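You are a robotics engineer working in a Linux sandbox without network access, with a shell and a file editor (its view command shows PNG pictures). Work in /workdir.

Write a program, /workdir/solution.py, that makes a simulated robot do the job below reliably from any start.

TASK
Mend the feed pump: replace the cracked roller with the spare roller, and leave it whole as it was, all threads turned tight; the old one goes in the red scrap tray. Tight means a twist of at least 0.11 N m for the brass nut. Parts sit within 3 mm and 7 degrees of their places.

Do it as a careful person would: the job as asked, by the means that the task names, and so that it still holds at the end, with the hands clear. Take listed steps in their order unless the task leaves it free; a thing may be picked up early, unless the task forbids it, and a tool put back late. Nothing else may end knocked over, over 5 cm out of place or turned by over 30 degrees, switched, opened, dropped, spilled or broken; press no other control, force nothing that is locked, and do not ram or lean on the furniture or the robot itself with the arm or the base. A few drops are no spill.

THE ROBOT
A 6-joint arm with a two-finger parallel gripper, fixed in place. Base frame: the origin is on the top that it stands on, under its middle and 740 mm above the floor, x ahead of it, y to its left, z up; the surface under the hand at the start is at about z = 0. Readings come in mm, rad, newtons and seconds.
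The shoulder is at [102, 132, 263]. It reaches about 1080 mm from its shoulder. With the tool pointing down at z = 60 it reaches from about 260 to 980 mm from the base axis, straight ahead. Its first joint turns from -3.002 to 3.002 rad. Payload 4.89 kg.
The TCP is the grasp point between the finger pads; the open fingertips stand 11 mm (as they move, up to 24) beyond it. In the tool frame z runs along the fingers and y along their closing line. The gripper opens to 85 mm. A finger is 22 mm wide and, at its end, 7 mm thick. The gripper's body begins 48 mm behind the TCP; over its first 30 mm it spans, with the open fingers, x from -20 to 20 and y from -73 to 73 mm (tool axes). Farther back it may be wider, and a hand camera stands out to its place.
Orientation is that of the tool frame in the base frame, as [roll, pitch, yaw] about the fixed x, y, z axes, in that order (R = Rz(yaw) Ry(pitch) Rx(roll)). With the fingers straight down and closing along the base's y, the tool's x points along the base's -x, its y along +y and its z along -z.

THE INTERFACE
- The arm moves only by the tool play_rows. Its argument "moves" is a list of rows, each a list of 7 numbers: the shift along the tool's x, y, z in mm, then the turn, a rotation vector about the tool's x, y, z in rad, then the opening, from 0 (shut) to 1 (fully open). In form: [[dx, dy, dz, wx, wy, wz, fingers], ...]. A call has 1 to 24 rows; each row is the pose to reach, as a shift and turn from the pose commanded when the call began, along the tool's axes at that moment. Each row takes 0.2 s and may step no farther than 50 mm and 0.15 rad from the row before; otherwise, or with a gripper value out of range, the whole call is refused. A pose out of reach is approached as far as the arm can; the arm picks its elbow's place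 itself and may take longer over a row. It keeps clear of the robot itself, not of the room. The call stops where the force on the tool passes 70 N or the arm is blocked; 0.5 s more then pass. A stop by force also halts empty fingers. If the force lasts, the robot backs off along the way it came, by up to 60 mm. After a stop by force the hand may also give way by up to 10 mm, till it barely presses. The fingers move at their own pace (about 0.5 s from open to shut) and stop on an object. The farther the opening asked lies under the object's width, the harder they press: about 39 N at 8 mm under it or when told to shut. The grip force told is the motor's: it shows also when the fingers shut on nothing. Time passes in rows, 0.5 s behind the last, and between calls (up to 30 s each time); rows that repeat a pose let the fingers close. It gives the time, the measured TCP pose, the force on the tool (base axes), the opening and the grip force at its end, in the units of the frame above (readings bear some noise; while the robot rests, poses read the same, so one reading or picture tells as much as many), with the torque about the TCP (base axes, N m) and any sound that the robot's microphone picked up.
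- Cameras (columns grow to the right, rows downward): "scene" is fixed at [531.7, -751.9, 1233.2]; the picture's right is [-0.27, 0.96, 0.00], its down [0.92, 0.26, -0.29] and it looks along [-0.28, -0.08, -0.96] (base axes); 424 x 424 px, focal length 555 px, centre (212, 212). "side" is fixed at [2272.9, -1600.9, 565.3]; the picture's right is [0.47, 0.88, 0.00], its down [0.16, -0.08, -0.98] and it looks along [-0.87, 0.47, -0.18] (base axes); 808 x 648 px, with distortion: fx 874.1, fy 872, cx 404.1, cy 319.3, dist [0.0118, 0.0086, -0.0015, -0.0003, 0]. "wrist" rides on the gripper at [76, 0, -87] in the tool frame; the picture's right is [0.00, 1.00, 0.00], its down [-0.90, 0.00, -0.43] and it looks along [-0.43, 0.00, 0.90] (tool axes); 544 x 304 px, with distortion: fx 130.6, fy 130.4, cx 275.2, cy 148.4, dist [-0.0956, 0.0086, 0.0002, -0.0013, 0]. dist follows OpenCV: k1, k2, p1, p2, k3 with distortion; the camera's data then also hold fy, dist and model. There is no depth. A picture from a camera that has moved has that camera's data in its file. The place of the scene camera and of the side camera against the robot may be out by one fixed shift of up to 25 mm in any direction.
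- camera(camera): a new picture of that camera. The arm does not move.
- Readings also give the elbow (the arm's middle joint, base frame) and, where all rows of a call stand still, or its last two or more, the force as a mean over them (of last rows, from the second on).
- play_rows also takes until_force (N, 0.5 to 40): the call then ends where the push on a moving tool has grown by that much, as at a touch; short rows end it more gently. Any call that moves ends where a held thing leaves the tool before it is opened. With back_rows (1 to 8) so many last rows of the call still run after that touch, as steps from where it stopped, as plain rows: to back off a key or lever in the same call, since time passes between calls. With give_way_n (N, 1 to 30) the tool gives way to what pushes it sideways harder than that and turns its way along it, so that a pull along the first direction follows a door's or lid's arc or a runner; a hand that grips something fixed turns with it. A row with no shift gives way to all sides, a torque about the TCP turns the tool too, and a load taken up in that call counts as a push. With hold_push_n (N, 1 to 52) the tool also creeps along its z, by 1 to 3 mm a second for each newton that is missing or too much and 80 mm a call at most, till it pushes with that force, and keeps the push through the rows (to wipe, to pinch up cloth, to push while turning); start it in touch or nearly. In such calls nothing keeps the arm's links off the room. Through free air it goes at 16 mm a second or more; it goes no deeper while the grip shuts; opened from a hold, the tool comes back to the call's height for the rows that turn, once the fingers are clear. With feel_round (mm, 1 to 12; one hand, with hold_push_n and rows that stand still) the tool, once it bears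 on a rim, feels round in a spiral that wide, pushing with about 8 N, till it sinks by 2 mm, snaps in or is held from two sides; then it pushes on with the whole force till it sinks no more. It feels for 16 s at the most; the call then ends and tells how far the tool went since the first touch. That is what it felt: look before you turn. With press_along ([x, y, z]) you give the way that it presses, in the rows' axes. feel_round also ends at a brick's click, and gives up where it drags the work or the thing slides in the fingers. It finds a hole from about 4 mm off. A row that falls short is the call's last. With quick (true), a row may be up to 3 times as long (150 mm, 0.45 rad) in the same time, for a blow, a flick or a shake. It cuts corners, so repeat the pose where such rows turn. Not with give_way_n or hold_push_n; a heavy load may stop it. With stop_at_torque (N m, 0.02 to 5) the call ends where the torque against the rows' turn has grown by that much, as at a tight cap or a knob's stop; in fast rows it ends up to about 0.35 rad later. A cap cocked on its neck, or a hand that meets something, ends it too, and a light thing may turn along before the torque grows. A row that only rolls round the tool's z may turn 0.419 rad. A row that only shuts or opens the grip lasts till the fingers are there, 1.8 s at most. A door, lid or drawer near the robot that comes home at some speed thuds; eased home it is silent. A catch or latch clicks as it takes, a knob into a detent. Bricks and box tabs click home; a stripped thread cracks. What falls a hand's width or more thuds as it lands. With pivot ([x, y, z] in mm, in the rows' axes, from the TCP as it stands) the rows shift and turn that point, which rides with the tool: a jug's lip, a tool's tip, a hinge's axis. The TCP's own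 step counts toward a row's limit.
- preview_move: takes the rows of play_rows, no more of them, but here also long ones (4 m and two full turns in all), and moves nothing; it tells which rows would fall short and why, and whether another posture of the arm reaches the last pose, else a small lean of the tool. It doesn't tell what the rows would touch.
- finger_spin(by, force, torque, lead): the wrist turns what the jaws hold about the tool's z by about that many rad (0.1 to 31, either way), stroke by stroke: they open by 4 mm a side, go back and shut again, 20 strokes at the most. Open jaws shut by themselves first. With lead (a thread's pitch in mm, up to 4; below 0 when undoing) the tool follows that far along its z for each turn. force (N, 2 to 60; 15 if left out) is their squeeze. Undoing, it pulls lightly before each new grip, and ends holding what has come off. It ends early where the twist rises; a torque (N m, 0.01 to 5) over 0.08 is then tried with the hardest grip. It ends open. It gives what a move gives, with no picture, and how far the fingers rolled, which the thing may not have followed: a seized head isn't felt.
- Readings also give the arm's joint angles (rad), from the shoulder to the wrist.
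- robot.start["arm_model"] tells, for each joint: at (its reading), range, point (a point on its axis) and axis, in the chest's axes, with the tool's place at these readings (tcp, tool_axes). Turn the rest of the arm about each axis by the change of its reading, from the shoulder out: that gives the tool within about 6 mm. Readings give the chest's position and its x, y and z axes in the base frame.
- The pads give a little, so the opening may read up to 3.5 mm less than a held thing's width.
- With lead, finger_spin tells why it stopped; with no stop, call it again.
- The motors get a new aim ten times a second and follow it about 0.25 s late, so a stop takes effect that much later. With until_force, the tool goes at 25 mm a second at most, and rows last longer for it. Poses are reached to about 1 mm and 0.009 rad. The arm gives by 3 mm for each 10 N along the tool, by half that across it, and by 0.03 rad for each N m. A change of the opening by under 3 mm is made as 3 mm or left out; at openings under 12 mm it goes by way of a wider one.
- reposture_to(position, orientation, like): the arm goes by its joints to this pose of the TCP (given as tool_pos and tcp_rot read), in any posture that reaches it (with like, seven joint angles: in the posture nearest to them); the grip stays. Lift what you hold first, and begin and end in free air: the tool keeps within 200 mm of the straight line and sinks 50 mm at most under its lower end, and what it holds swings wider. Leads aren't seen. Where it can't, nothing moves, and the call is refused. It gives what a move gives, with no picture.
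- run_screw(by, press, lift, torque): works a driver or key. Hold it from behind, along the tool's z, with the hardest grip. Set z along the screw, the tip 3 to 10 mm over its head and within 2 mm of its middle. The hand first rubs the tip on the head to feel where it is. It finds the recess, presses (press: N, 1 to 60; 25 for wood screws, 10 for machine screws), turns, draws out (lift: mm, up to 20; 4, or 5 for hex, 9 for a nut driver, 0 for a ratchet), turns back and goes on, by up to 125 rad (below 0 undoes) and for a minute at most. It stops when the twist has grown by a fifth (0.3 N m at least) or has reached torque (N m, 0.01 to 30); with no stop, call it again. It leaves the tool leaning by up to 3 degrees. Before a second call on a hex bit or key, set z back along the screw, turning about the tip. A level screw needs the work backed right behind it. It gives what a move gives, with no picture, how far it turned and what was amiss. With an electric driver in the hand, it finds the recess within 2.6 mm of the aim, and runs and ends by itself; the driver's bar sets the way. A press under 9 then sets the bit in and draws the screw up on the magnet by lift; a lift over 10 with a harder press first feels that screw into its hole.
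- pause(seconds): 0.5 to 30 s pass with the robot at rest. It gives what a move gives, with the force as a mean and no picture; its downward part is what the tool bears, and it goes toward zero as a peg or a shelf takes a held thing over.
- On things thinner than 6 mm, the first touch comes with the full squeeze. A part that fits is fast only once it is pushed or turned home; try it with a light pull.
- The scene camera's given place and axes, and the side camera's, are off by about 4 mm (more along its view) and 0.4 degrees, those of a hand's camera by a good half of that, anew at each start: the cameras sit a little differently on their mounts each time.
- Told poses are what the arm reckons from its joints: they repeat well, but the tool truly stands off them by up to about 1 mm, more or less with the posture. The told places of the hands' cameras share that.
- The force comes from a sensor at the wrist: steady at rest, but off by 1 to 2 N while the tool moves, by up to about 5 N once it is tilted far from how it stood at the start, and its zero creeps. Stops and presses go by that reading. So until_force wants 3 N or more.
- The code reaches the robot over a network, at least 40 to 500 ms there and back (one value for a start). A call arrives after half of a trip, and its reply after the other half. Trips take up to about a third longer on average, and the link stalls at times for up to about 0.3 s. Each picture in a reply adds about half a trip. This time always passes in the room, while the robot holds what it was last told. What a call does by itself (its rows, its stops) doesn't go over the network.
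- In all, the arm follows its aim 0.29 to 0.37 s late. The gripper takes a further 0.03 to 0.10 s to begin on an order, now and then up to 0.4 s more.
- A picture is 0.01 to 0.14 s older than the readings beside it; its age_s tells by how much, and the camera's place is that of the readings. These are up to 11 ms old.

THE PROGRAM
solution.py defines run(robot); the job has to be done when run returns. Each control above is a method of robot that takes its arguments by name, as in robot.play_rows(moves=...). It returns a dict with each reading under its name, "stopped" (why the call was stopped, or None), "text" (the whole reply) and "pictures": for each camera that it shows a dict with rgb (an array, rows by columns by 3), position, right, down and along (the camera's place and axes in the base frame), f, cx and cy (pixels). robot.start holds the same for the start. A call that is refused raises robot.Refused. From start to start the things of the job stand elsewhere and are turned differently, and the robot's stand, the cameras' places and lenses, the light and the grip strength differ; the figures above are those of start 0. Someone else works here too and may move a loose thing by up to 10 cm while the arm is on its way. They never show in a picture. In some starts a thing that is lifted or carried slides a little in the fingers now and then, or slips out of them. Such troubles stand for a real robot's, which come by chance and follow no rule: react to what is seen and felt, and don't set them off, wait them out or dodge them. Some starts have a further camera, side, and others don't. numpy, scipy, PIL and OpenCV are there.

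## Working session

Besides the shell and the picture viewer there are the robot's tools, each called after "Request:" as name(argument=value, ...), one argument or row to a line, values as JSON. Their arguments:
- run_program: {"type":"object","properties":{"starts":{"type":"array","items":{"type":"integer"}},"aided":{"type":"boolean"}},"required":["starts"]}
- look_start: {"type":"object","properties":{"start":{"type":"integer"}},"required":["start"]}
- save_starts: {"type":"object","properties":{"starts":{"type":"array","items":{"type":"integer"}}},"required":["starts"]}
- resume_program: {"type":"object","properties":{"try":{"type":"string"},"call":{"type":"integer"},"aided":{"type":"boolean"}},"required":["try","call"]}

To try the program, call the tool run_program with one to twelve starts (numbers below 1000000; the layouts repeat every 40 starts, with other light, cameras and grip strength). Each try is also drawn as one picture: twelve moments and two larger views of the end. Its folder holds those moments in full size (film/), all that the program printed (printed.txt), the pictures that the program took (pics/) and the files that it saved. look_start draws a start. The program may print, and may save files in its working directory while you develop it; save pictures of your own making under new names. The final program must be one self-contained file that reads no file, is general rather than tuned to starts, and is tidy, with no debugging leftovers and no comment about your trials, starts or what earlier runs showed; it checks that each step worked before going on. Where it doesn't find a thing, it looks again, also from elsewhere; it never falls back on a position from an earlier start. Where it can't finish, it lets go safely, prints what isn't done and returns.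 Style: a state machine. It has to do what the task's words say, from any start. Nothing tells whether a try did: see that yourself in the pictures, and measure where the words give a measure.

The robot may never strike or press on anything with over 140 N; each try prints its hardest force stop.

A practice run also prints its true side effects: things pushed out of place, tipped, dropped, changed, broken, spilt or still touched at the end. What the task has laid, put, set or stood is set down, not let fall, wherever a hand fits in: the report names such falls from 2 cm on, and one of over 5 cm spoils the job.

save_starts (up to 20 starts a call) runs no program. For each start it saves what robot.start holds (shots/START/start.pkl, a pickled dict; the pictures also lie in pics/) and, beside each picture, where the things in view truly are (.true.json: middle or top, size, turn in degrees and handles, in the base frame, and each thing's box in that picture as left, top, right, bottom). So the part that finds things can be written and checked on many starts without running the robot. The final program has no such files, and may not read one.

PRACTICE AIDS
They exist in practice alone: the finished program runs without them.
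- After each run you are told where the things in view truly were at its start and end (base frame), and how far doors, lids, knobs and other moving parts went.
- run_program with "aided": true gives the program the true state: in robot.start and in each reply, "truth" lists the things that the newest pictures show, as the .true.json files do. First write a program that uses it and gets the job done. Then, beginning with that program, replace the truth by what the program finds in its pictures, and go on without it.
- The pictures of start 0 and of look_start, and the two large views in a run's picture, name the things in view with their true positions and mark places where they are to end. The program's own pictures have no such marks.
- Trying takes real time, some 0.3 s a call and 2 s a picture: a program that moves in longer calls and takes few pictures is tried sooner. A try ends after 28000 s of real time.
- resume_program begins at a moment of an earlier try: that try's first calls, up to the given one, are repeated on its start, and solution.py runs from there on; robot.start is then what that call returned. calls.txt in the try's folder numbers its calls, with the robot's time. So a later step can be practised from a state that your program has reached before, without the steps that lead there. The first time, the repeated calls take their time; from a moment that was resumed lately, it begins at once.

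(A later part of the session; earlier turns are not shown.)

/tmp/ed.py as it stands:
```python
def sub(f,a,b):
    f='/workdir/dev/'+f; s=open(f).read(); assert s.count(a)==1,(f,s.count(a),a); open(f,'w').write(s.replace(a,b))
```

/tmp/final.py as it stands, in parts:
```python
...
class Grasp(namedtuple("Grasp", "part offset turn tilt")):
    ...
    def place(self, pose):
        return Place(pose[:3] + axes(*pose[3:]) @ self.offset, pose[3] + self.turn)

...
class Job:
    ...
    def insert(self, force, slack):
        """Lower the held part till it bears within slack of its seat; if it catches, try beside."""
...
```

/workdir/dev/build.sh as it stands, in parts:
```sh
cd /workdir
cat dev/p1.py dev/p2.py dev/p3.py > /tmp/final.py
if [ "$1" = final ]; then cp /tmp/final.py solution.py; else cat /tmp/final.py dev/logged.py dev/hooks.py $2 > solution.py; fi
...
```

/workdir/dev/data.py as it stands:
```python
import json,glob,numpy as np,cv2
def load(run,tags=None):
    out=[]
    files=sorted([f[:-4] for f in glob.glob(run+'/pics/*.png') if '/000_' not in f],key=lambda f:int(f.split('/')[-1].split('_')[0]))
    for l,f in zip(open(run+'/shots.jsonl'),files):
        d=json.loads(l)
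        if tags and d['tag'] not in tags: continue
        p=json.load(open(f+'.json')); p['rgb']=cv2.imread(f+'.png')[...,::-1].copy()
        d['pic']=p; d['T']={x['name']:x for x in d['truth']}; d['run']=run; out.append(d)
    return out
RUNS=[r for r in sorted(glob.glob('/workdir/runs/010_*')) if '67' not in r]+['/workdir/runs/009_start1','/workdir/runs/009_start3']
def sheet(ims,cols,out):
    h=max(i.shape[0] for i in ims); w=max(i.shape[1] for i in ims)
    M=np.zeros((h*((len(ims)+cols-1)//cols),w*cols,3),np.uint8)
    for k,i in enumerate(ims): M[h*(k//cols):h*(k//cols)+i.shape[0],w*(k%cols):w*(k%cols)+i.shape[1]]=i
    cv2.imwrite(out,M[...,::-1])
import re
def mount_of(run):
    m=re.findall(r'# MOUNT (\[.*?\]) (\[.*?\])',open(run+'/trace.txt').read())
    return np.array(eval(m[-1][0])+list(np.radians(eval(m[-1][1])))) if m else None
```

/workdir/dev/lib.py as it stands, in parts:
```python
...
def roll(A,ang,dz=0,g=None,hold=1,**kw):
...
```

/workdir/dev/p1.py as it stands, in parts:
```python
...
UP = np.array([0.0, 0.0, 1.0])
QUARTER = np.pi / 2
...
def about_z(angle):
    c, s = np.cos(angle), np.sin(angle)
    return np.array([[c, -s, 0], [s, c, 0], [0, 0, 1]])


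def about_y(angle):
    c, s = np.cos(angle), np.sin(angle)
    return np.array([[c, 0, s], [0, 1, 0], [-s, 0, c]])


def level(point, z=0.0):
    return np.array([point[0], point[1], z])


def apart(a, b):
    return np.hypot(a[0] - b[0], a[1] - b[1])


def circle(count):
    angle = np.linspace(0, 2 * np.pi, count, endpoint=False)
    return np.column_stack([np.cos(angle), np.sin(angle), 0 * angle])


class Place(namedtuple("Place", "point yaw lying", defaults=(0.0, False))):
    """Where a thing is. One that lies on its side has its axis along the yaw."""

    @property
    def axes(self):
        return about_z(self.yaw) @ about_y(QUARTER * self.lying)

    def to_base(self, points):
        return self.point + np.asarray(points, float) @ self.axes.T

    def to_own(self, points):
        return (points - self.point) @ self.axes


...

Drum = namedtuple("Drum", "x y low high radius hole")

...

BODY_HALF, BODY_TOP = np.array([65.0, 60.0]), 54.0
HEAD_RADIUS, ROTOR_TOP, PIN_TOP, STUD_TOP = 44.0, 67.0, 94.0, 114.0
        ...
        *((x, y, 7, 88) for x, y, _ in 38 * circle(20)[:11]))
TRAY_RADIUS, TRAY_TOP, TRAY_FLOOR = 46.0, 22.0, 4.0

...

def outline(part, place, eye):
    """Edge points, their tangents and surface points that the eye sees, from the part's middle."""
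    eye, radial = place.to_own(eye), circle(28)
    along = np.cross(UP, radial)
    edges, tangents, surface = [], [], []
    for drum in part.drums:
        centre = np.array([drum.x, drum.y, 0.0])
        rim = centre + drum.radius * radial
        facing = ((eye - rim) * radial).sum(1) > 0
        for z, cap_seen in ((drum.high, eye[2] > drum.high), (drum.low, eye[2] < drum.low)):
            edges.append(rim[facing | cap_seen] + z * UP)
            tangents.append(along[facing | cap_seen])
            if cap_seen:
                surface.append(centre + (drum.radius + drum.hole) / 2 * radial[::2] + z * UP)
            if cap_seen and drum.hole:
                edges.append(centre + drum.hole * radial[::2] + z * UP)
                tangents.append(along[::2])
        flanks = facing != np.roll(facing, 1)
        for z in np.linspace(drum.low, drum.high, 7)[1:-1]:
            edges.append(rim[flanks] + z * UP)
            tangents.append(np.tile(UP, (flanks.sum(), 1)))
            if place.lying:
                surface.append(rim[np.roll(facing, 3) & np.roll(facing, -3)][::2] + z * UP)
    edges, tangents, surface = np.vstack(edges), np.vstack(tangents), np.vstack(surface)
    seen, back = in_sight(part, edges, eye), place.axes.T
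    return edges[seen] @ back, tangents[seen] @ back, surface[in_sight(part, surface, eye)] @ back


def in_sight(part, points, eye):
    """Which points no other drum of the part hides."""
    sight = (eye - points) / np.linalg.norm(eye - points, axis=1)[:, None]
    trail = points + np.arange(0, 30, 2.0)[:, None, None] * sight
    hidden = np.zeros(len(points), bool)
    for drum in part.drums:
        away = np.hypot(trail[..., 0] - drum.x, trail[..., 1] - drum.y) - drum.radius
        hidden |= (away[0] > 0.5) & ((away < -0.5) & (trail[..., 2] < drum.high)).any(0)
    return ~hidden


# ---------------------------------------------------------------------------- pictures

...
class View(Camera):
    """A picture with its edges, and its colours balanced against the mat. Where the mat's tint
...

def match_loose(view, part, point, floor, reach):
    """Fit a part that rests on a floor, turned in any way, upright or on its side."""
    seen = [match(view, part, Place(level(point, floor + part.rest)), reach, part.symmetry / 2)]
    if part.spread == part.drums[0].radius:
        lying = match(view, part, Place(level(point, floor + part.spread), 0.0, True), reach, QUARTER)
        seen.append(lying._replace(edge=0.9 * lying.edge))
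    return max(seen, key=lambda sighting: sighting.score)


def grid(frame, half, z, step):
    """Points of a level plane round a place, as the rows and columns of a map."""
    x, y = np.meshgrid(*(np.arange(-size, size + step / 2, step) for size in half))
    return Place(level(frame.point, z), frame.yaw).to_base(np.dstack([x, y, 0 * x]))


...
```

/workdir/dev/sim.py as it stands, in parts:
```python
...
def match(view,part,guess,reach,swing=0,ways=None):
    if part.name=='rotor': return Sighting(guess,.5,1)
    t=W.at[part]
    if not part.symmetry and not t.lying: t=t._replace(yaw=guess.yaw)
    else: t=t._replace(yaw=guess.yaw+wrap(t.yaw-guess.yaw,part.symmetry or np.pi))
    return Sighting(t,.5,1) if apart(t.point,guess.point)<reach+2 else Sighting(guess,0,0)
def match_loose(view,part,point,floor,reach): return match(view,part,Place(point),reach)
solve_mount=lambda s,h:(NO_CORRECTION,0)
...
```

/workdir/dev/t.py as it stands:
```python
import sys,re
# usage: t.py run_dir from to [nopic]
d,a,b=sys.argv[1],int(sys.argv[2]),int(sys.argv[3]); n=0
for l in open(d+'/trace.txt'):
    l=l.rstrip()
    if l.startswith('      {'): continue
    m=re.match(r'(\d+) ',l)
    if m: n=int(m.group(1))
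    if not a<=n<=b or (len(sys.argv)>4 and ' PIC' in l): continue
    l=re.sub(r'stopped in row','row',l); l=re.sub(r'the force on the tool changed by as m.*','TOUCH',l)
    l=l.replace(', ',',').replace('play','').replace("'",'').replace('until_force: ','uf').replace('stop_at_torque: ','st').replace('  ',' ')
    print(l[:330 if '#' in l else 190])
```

View /tmp/a.png

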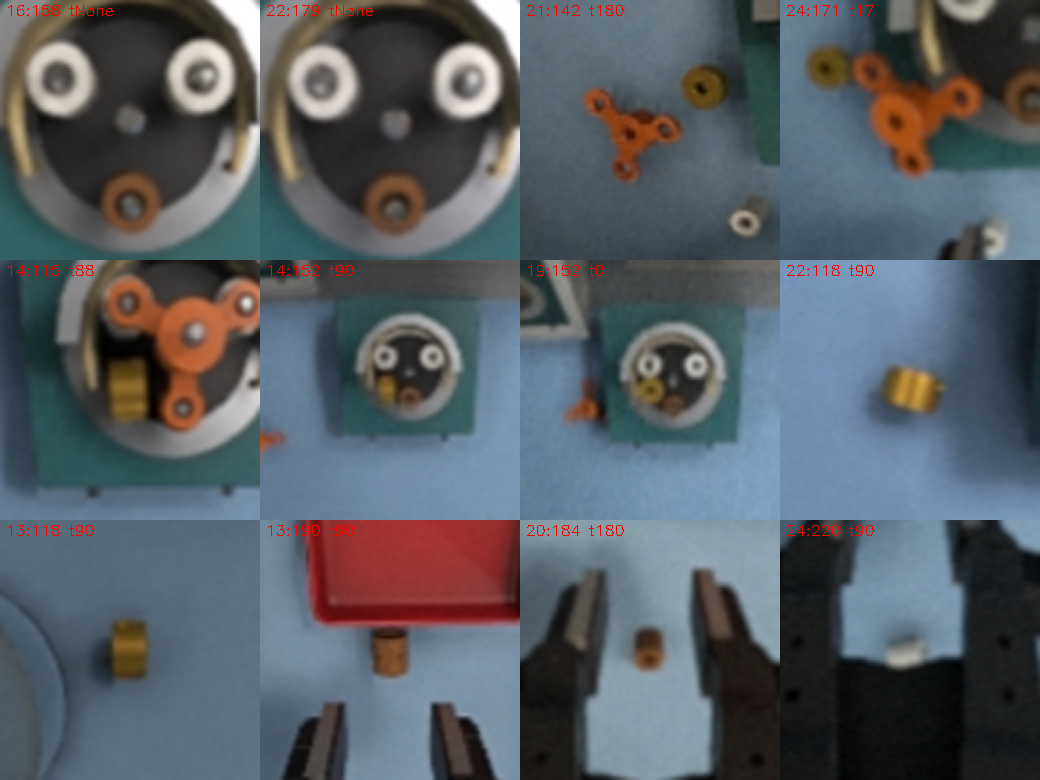

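```bash
cd /workdir; for s in 18:272:296 20:174:190 24:209:226; do IFS=: read a b c <<< "$s"; echo == $a; python3 dev/t.py runs/018_start$a $b $c | cut -c1-150 | grep -v "^[0-9]* PIC" | tail -22 | head -16; done; python3 - <<'E'
import json
for s in (16,22):
    for l in list(open(f'runs/018_start{s}/shots.jsonl'))[-30::6]:
        d=json.loads(l); print(s,d['n'],[(x['centre'],x['tilt']) for x in d['truth'] if 'retainer' in x['name']])
E
```

```text
== 18
279 8 t517 p[18.8,-908.0,94.8] F[0.7,-0.1,0.7] Tz-0.01 w28.8 J-0.185 T0.00
  # M searchU spare_roller e0.26 c1.00 d[-0.2,0.2,0.0] err [0.7,5.4,1.0]
  # M searchL spare_roller e0.53 c0.91 d[-1.0,-4.7,0.0] err [-0.1,0.5,0.0]
  # > take spare roller
281 2 t519 p[19.2,-907.9,95.0] F[0.85,-0.19,1.07] Tz-0.01 w28.8 J-0.183 T0.00
282 12 t523 p[14.2,-911.0,63.0] F[0.0,0.7,1.2] Tz-0.05 w28.8 J-1.555 T0.20
  # M take spare_roller e0.25 c0.65 d[-1.1,0.9,0.0] err [-1.2,1.4,0.0]
284 6 t526 p[14.2,-911.1,49.1] F[-0.1,1.3,0.9] Tz-0.04 w28.8 J-1.552 T0.21
285 6 t528 p[13.8,-911.8,48.4] F[0.1,0.1,0.0] Tz-0.03 w28.8 J-1.546 T0.20
286 6 {uf6} t530 p[13.7,-911.7,30.8] F[0.4,0.2,1.2] Tz-0.03 w28.8 J-1.546 T0.20 spa[-0.2,-0.1,22.3]y72t90
287 2 t532 p[13.7,-911.7,30.6] F[0.41,0.67,1.35] Tz-0.06 w17.9 J-1.546 T0.20 spa[-0.2,-0.1,22.1]y73t90
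288 2 t534 p[13.8,-911.5,50.0] F[0.7,0.0,-0.3] Tz-0.04 w17.9 J-1.546 T0.20 spa[-0.3,-0.3,21.5]y73t90
  # > set_down
289 7 t538 p[12.3,-840.0,47.6] F[-0.4,-1.5,1.1] Tz-0.09 w17.9 J-1.192 T0.60 spa[-0.7,-0.3,22.1]y39t136
290 1 t541 p[13.0,-840.9,38.2] F[0.1,-0.7,1.9] Tz-0.01 w17.9 J-1.19 T0.60 spa[-0.7,-0.3,21.6]y39t136
291 13 {uf4} t543 p[12.9,-840.7,31.9] F[0.1,-2.3,2.7] Tz-0.1 w17.9 J-1.19 T0.60 spa[-1.0,0.5,22.3]y39t136 row 7: TOUCH
== 20
  # > search cracked roller
177 6 t280 p[212.8,-814.0,339.7] F[-0.4,0.1,-0.3] Tz-0.02 w28.9 J0.031 T0.00
179 9 t283 p[428.8,-821.7,95.1] F[0.0,0.2,0.2] Tz-0.03 w28.9 J0.272 T0.00
  # M searchU cracked_roller e0.34 c0.77 d[0.9,-0.7,0.0] err [-0.7,1.5,0.0]
  # M searchL cracked_roller e0.38 c0.48 d[1.8,-5.9,0.0] err [0.2,-3.7,-1.0]
  # STATE scrap_roller
181 1 t284 p[429.6,-822.3,94.3] F[-0.4,0.1,0.5] Tz-0.02 w28.9 J0.272 T0.00
  # M locateU cracked_roller e0.32 c0.66 d[0.0,-0.1,0.0] err [-0.6,1.4,0.0]
  # M locateL cracked_roller e0.30 c0.68 d[0.1,-0.3,0.0] err [-0.6,1.2,-1.0]
183 1 t286 p[429.6,-822.4,94.5] F[-0.3,0.2,0.6] Tz-0.02 w28.9 J0.272 T0.00
  # M locateU cracked_roller e0.31 c0.69 d[-0.1,-0.2,0.0] err [-0.7,1.2,0.0]
  # M locateL cracked_roller e0.29 c0.63 d[-0.1,-2.5,0.0] err [-0.7,-1.1,-1.0]
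  # TROUBLE there is no room for the arm
  # STATE recover
185 9 t288 p[213.3,-814.2,341.0] F[-0.2,0.1,0.3] Tz-0.02 w28.9 J0.033 T0.00
187 9 t292 p[430.1,-822.2,94.9] F[-0.3,0.5,0.5] Tz-0.03 w28.9 J0.284 T0.00
== 24
211 6 t377 p[161.6,-832.8,121.4] F[0.2,-0.1,0.4] Tz0.0 w28.9 J-0.031 T0.01
  # M in_seat spare_roller e0.05 c0.43 d[7.1,-5.9,0.0] err [-21.8,247.5,68.0]
  # > search spare roller
213 6 t380 p[160.3,-818.4,340.3] F[-0.1,0.6,-0.5] Tz-0.03 w28.9 J-0.033 T0.01
215 7 t382 p[189.1,-892.6,95.0] F[-0.5,0.1,-0.1] Tz0.0 w28.9 J0.002 T0.01
  # M searchU spare_roller e0.19 c0.98 d[-1.0,2.4,0.0] err [-4.1,3.2,1.0]
  # M searchL spare_roller e0.24 c0.87 d[1.1,-5.8,0.0] err [-2.0,-5.0,0.0]
  # STATE fit_roller
217 2 t384 p[161.2,-832.8,121.3] F[-0.5,-0.2,-0.3] Tz0.02 w28.9 J-0.033 T0.01
  # M sight rotor e0.56 c0.98 d[2.0,-2.0,0.0] err [-1.0,1.4,0.0] yaw 0.4
219 3 t386 p[189.8,-898.5,53.9] F[-0.8,0.5,-0.1] Tz0.0 w28.9 J0.003 T0.01
  # M locateU spare_roller e0.21 c0.69 d[-1.4,12.0,0.0] err [-3.4,7.0,1.0]
  # M locateL spare_roller e0.20 c0.52 d[-2.1,9.7,0.0] err [-4.1,4.7,0.0]
  # TROUBLE there is no room for the arm
  # STATE recover
221 3 t388 p[190.5,-898.5,86.0] F[-0.5,0.3,-0.6] Tz-0.03 w28.9 J0.005 T0.01
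16 330 [([836.0, 279.0, 8.0], 180)]
16 346 []
16 363 [([837.0, 279.0, 8.0], 180)]
16 376 [([837.0, 279.0, 8.0], 180)]
16 393 [([837.0, 279.0, 8.0], 180)]
22 356 [([84.0, -880.0, 8.0], 180)]
22 373 [([84.0, -881.0, 8.0], 180)]
22 389 []
22 408 [([84.0, -881.0, 8.0], 180)]
22 426 [([84.0, -881.0, 8.0], 180)]
```

```bash
cd /workdir; mkdir -p dev/bak1; cp dev/p?.py dev/sim.py dev/bak1/; python3 - <<'E'
exec(open('/tmp/ed.py').read())
sub('p1.py','''class Place(namedtuple("Place", "point yaw lying", defaults=(0.0, False))):
    """Where a thing is. One that lies on its side has its axis along the yaw."""
''','''class Place(namedtuple("Place", "point yaw lean", defaults=(0.0, 0.0))):
    """Where a thing is. Its axis leans from the upright towards the yaw."""
''')
sub('p1.py','about_y(QUARTER * self.lying)','about_y(self.lean)')
s=open('dev/p1.py').read(); a=s.index('Drum = namedtuple'); b=s.index('BODY_HALF, BODY_TOP =')
open('dev/p1.py','w').write(s[:a]+'''class Drum(namedtuple("Drum", "x y low high radius hole")):
    clear = property(lambda self: self.hole == self.radius)


class Part(namedtuple("Part", "name colour drums symmetry leans seat tips opening")):
    """A part is located by the middle of its first drum, by which it is gripped: seat is that
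    point's height in the pump, and the fingertips go down to tips above it. The shape repeats
    after a turn by symmetry (0: it is round). leans are the ways in which it lies after a fall."""

    spread = property(lambda self: max(np.hypot(drum.x, drum.y) + drum.radius for drum in self.drums))

    def rest(self, lean=0.0):
        """Height of the middle over a floor on which the part bears."""
        return max((np.hypot(drum.x, drum.y) + drum.radius) * abs(np.sin(lean)) - z * np.cos(lean)
                   for drum in self.drums for z in (drum.low, drum.high))

    def footprint(self, place):
        """Standing drums (x, y, radius, top) that cover the part at a place."""
        sin, cos = abs(np.sin(place.lean)), abs(np.cos(place.lean))
        for x, y, low, high, radius, _ in self.drums:
            middle, half = place.to_base([x, y, (low + high) / 2]), (high - low) / 2
            yield middle[0], middle[1], np.hypot(radius, half * sin), middle[2] + radius * sin + half * cos


THIRD = 2 * np.pi / 3
PINS = np.array([about_z(k * THIRD) @ [0, -23, 0] for k in range(3)])
ROLLER, KNOB, SHELL = Drum(0, 0, -10, 10, 9, 4.2), Drum(0, 0, -7.5, 7.5, 12, 0), Drum(0, 0, -78.5, -7.5, 50, 50)
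RINGS = tuple(Drum(x, y, -8, -1, 7.5, 3.5) for x, y, _ in PINS)

COVER = Part("cover", "black", (KNOB, SHELL), 0, (QUARTER, 2.72, np.pi), 133.5, -4, 42)
NUT = Part("brass nut", "brass", (Drum(0, 0, -6.5, 6.5, 11, 3.2),), 0, (QUARTER,), 110.5, -4.3, 32)
RETAINER = Part("retainer", "orange", (Drum(0, 0, -8, 8, 11, 3.5), *RINGS), THIRD, (np.pi,), 95, 1.5, 32)
CRACKED = Part("cracked roller", "brown", (ROLLER,), 0, (QUARTER,), 77, -1, 29)
SPARE = Part("spare roller", "white", (ROLLER,), 0, (QUARTER,), 77, -4, 29)

'''+s[b:])
sub('p1.py','TRAY_RADIUS, TRAY_TOP, TRAY_FLOOR = 46.0, 22.0, 4.0','TRAY_HALF, TRAY_TOP, TRAY_FLOOR = np.array([46.5, 39.5]), 22.0, 4.0')
s=open('dev/p1.py').read(); a=s.index('def outline'); b=s.index('# ---------------------------------------------------------------------------- pictures')
open('dev/p1.py','w').write(s[:a]+'''def outline(part, place, eye):
    """Edge points, their tangents and surface points that the eye sees, from the part's middle.
    A clear drum counts only where the part is not upright."""
    eye, radial = place.to_own(eye), circle(28)
    along = np.cross(UP, radial)
    edges, tangents, surface = [], [], []
    for drum in (drum for drum in part.drums if place.lean or not drum.clear):
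        centre = np.array([drum.x, drum.y, 0.0])
        rim = centre + drum.radius * radial
        facing = ((eye - rim) * radial).sum(1) > 0
        for z, cap_seen in ((drum.high, eye[2] > drum.high), (drum.low, eye[2] < drum.low)):
            edges.append(rim[facing | cap_seen | drum.clear] + z * UP)
            tangents.append(along[facing | cap_seen | drum.clear])
            if cap_seen and not drum.clear:
                surface.append(centre + (drum.radius + drum.hole) / 2 * radial[::2] + z * UP)
                if drum.hole:
                    edges.append(centre + drum.hole * radial[::2] + z * UP)
                    tangents.append(along[::2])
        flanks = facing != np.roll(facing, 1)
        for z in np.linspace(drum.low, drum.high, 7)[1:-1]:
            edges.append(rim[flanks] + z * UP)
            tangents.append(np.tile(UP, (flanks.sum(), 1)))
            if place.lean and not drum.clear:
                surface.append(rim[np.roll(facing, 3) & np.roll(facing, -3)][::2] + z * UP)
    edges, tangents, surface = np.vstack(edges), np.vstack(tangents), np.vstack(surface)
    seen, back = in_sight(part, edges, eye), place.axes.T
    return edges[seen] @ back, tangents[seen] @ back, surface[in_sight(part, surface, eye)] @ back


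def in_sight(part, points, eye):
    """Which points no other drum of the part hides."""
    sight = (eye - points) / np.linalg.norm(eye - points, axis=1)[:, None]
    x, y, z = np.moveaxis(points + np.arange(0, 30, 2.0)[:, None, None] * sight, -1, 0)
    hidden = np.zeros(len(points), bool)
    for drum in (drum for drum in part.drums if not drum.clear):
        away = np.hypot(x - drum.x, y - drum.y) - drum.radius
        hidden |= (away[0] > 0.5) & ((away < -0.5) & (drum.low < z) & (z < drum.high)).any(0)
    return ~hidden


'''+s[b:])
s=open('dev/p1.py').read(); a=s.index('def match_loose'); b=s.index('def grid')
open('dev/p1.py','w').write(s[:a]+'''def match_loose(view, part, point, floor, reach):
    """Fit a part that bears on a floor, turned in any way, upright or as it may have fallen."""
    def fit(lean):
        z = floor + part.rest(lean)
        guess = Place(view.eye + (point - view.eye) * (z - view.eye[2]) / (point[2] - view.eye[2]), 0.0, lean)
        return match(view, part, guess, reach, np.pi if lean % np.pi else part.symmetry / 2)

    return max(map(fit, (0.0, *part.leans)), key=lambda seen: seen.score * (0.9 if seen.place.lean else 1))


'''+s[b:])
E
cat > /tmp/lv.py <<'E'
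import sys,time; sys.path.insert(0,'/workdir/dev')
from data import *
exec(open('/workdir/dev/p1.py').read())
np.set_printoptions(suppress=True,precision=1,linewidth=200)
NAMES={'pump cover':COVER,'roller retainer':RETAINER,'brass nut':NUT,'cracked roller':CRACKED,'spare roller':SPARE}
def show(r,d,name,tint,m):
    part=NAMES[name]; t=d['T'][name]; v=View(d['pic'],m,tint); c=np.array(t['centre'],float); out=[]
    for lean in (0.0,*part.leans):
        best=None
        fl=0 if c[2]<58 else 54 if part is not COVER else 60
        z=fl+part.rest(lean); g=Place(level(c,z),0.,lean)
        s=match(v,part,g,12 if part is not COVER else 24 if t['tilt']!=90 else 40,np.pi if lean%np.pi else part.symmetry/2)
        mid=s.place.to_base([0,0,-35.5*(part is COVER)])
        out.append(f'{lean:.1f}: e{s.edge:.2f} c{s.colour:.2f} d{apart(mid,c):.0f}')
    print(r[-7:],d['n'],name[-6:],'t',t['tilt'],(v.eye-c).round().astype(int).tolist(),' | '.join(out))
for s in (101,12,0,2,7,9,3,6,10,11):
    r=f'runs/017_start{s}'; D=load(r); m=mount_of(r); tint=View(D[1]['pic']).mat_tint
    k=max(i for i,d in enumerate(D) if d['tag']=='after' and (i==0 or D[i-1]['tag']!='after'))
    for d in D[k:][:3][-2:]:
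        if 'pump cover' in d['T']: show(r,d,'pump cover',tint,m)
r='runs/017_start101'; D=load(r); m=mount_of(r); tint=View(D[1]['pic']).mat_tint
for d in [d for d in D if d['T'].get('pump cover',{}).get('centre',[0,0,0])[2]==43 and d['tool_pos'][2]<200][:3]: show(r,d,'pump cover',tint,m)
for s,ns,k in ((21,(142,215),'roller retainer'),(16,(330,),'roller retainer'),(22,(356,),'roller retainer'),(24,(171,),'roller retainer'),(18,(181,),'roller retainer'),(20,(140,),'roller retainer'),(23,(119,),'brass nut'),(14,(115,),'brass nut')):
    r=f'runs/018_start{s}'; D=load(r); m=mount_of(r); tint=View(D[1]['pic']).mat_tint
    for n in ns: show(r,min((d for d in D if k in d['T']),key=lambda d:abs(d['n']-n)),k,tint,m)
E
time python3 /tmp/lv.py
```

```text
tart101 177  cover t 90 [1, 38, 251] 0.0: e0.31 c0.35 d26 | 1.6: e0.24 c0.25 d3 | 2.7: e0.11 c0.61 d27 | 3.1: e0.07 c0.44 d47
tart101 181  cover t 90 [59, 37, 250] 0.0: e0.23 c0.62 d32 | 1.6: e0.41 c0.33 d1 | 2.7: e0.23 c0.59 d42 | 3.1: e0.24 c0.45 d32
start12 48  cover t 90 [-1, 3, 252] 0.0: e0.17 c0.66 d27 | 1.6: e0.27 c0.64 d1 | 2.7: e0.17 c0.67 d43 | 3.1: e0.17 c0.48 d40
start12 50  cover t 90 [-43, -40, 252] 0.0: e0.36 c0.82 d34 | 1.6: e0.25 c0.69 d2 | 2.7: e0.19 c0.73 d45 | 3.1: e0.12 c0.92 d25
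_start0 49  cover t 156 [2, -1, 259] 0.0: e0.23 c0.00 d24 | 1.6: e0.16 c0.00 d14 | 2.7: e0.24 c0.04 d1 | 3.1: e0.16 c0.08 d8
_start0 51  cover t 156 [-58, 0, 258] 0.0: e0.05 c0.53 d34 | 1.6: e0.15 c0.58 d18 | 2.7: e0.21 c0.49 d1 | 3.1: e0.16 c0.54 d4
_start2 109  cover t 180 [0, -3, 257] 0.0: e0.22 c0.77 d3 | 1.6: e0.13 c0.96 d33 | 2.7: e0.20 c0.91 d15 | 3.1: e0.32 c1.00 d3
_start2 111  cover t 180 [-61, -3, 257] 0.0: e0.21 c0.66 d16 | 1.6: e0.11 c0.75 d39 | 2.7: e0.24 c0.65 d17 | 3.1: e0.23 c0.70 d1
_start7 74  cover t 180 [0, -4, 257] 0.0: e0.15 c0.81 d4 | 1.6: e0.10 c0.99 d34 | 2.7: e0.16 c0.96 d17 | 3.1: e0.28 c1.00 d2
_start7 76  cover t 180 [-60, -4, 256] 0.0: e0.13 c0.70 d19 | 1.6: e0.12 c0.87 d38 | 2.7: e0.21 c0.72 d17 | 3.1: e0.23 c0.78 d1
_start9 48  cover t 180 [0, 38, 265] 0.0: e0.18 c0.83 d8 | 1.6: e0.11 c0.86 d31 | 2.7: e0.15 c0.97 d18 | 3.1: e0.26 c0.99 d3
_start9 52  cover t 180 [61, 39, 266] 0.0: e0.15 c0.83 d16 | 1.6: e0.10 c0.89 d27 | 2.7: e0.21 c0.96 d15 | 3.1: e0.26 c0.96 d3
_start3 72  cover t 15 [1, 2, 181] 0.0: e0.27 c1.00 d14 | 1.6: e0.15 c0.99 d31 | 2.7: e0.14 c0.93 d20 | 3.1: e0.15 c1.00 d22
_start3 74  cover t 15 [1, -57, 182] 0.0: e0.31 c1.00 d10 | 1.6: e0.17 c1.00 d21 | 2.7: e0.20 c0.93 d11 | 3.1: e0.13 c1.00 d22
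_start6 94  cover t 15 [0, 1, 181] 0.0: e0.20 c1.00 d14 | 1.6: e0.12 c0.97 d33 | 2.7: e0.15 c0.96 d21 | 3.1: e0.12 c1.00 d22
_start6 96  cover t 15 [-42, -41, 180] 0.0: e0.26 c1.00 d9 | 1.6: e0.15 c1.00 d40 | 2.7: e0.19 c0.94 d11 | 3.1: e0.14 c0.96 d19
start10 48  cover t 19 [1, -4, 191] 0.0: e0.37 c1.00 d15 | 1.6: e0.12 c1.00 d18 | 2.7: e0.19 c0.84 d4 | 3.1: e0.16 c1.00 d17
start10 50  cover t 19 [-41, -46, 191] 0.0: e0.26 c1.00 d12 | 1.6: e0.14 c0.97 d31 | 2.7: e0.13 c1.00 d4 | 3.1: e0.14 c1.00 d10
start11 49  cover t 21 [5, -3, 188] 0.0: e0.37 c0.95 d13 | 1.6: e0.15 c1.00 d16 | 2.7: e0.18 c0.99 d11 | 3.1: e0.14 c0.99 d15
start11 51  cover t 21 [-56, -2, 188] 0.0: e0.44 c1.00 d13 | 1.6: e0.17 c1.00 d30 | 2.7: e0.18 c1.00 d12 | 3.1: e0.16 c1.00 d9
tart101 71  cover t 0 [1, 2, 167] 0.0: e0.62 c1.00 d1 | 1.6: e0.09 c1.00 d38 | 2.7: e0.15 c1.00 d16 | 3.1: e0.15 c1.00 d8
tart101 73  cover t 0 [1, 1, 168] 0.0: e0.62 c1.00 d1 | 1.6: e0.10 c1.00 d38 | 2.7: e0.15 c0.98 d16 | 3.1: e0.17 c1.00 d6
tart101 76  cover t 0 [1, 77, 174] 0.0: e0.39 c0.99 d1 | 1.6: e0.13 c0.96 d52 | 2.7: e0.08 c0.36 d11 | 3.1: e0.12 c0.33 d25
start21 142 tainer t 180 [146, 60, 202] 0.0: e0.22 c0.94 d13 | 3.1: e0.28 c0.74 d8
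start21 214 tainer t 180 [143, 78, 420] 0.0: e0.28 c0.56 d12 | 3.1: e0.30 c0.49 d9
start16 330 tainer t 180 [-95, -115, 415] 0.0: e0.27 c0.35 d4 | 3.1: e0.27 c0.28 d6
start22 356 tainer t 180 [81, 141, 414] 0.0: e0.25 c0.23 d9 | 3.1: e0.27 c0.21 d6
start24 171 tainer t 17 [50, 43, 148] 0.0: e0.17 c0.86 d5 | 3.1: e0.18 c0.84 d6
start18 180 tainer t 0 [0, 41, 172] 0.0: e0.36 c0.75 d7 | 3.1: e0.27 c0.66 d7
start20 140 tainer t 0 [0, 164, 171] 0.0: e0.21 c0.54 d7 | 3.1: e0.19 c0.41 d7
start23 118 ss nut t 0 [1, 5, 177] 0.0: e0.79 c1.00 d1 | 1.6: e0.37 c0.98 d3
start14 115 ss nut t 88 [-2, 1, 163] 0.0: e0.23 c0.97 d3 | 1.6: e0.31 c1.00 d1
real	1m56.356s
user	1m56.279s
sys	0m4.343s
```

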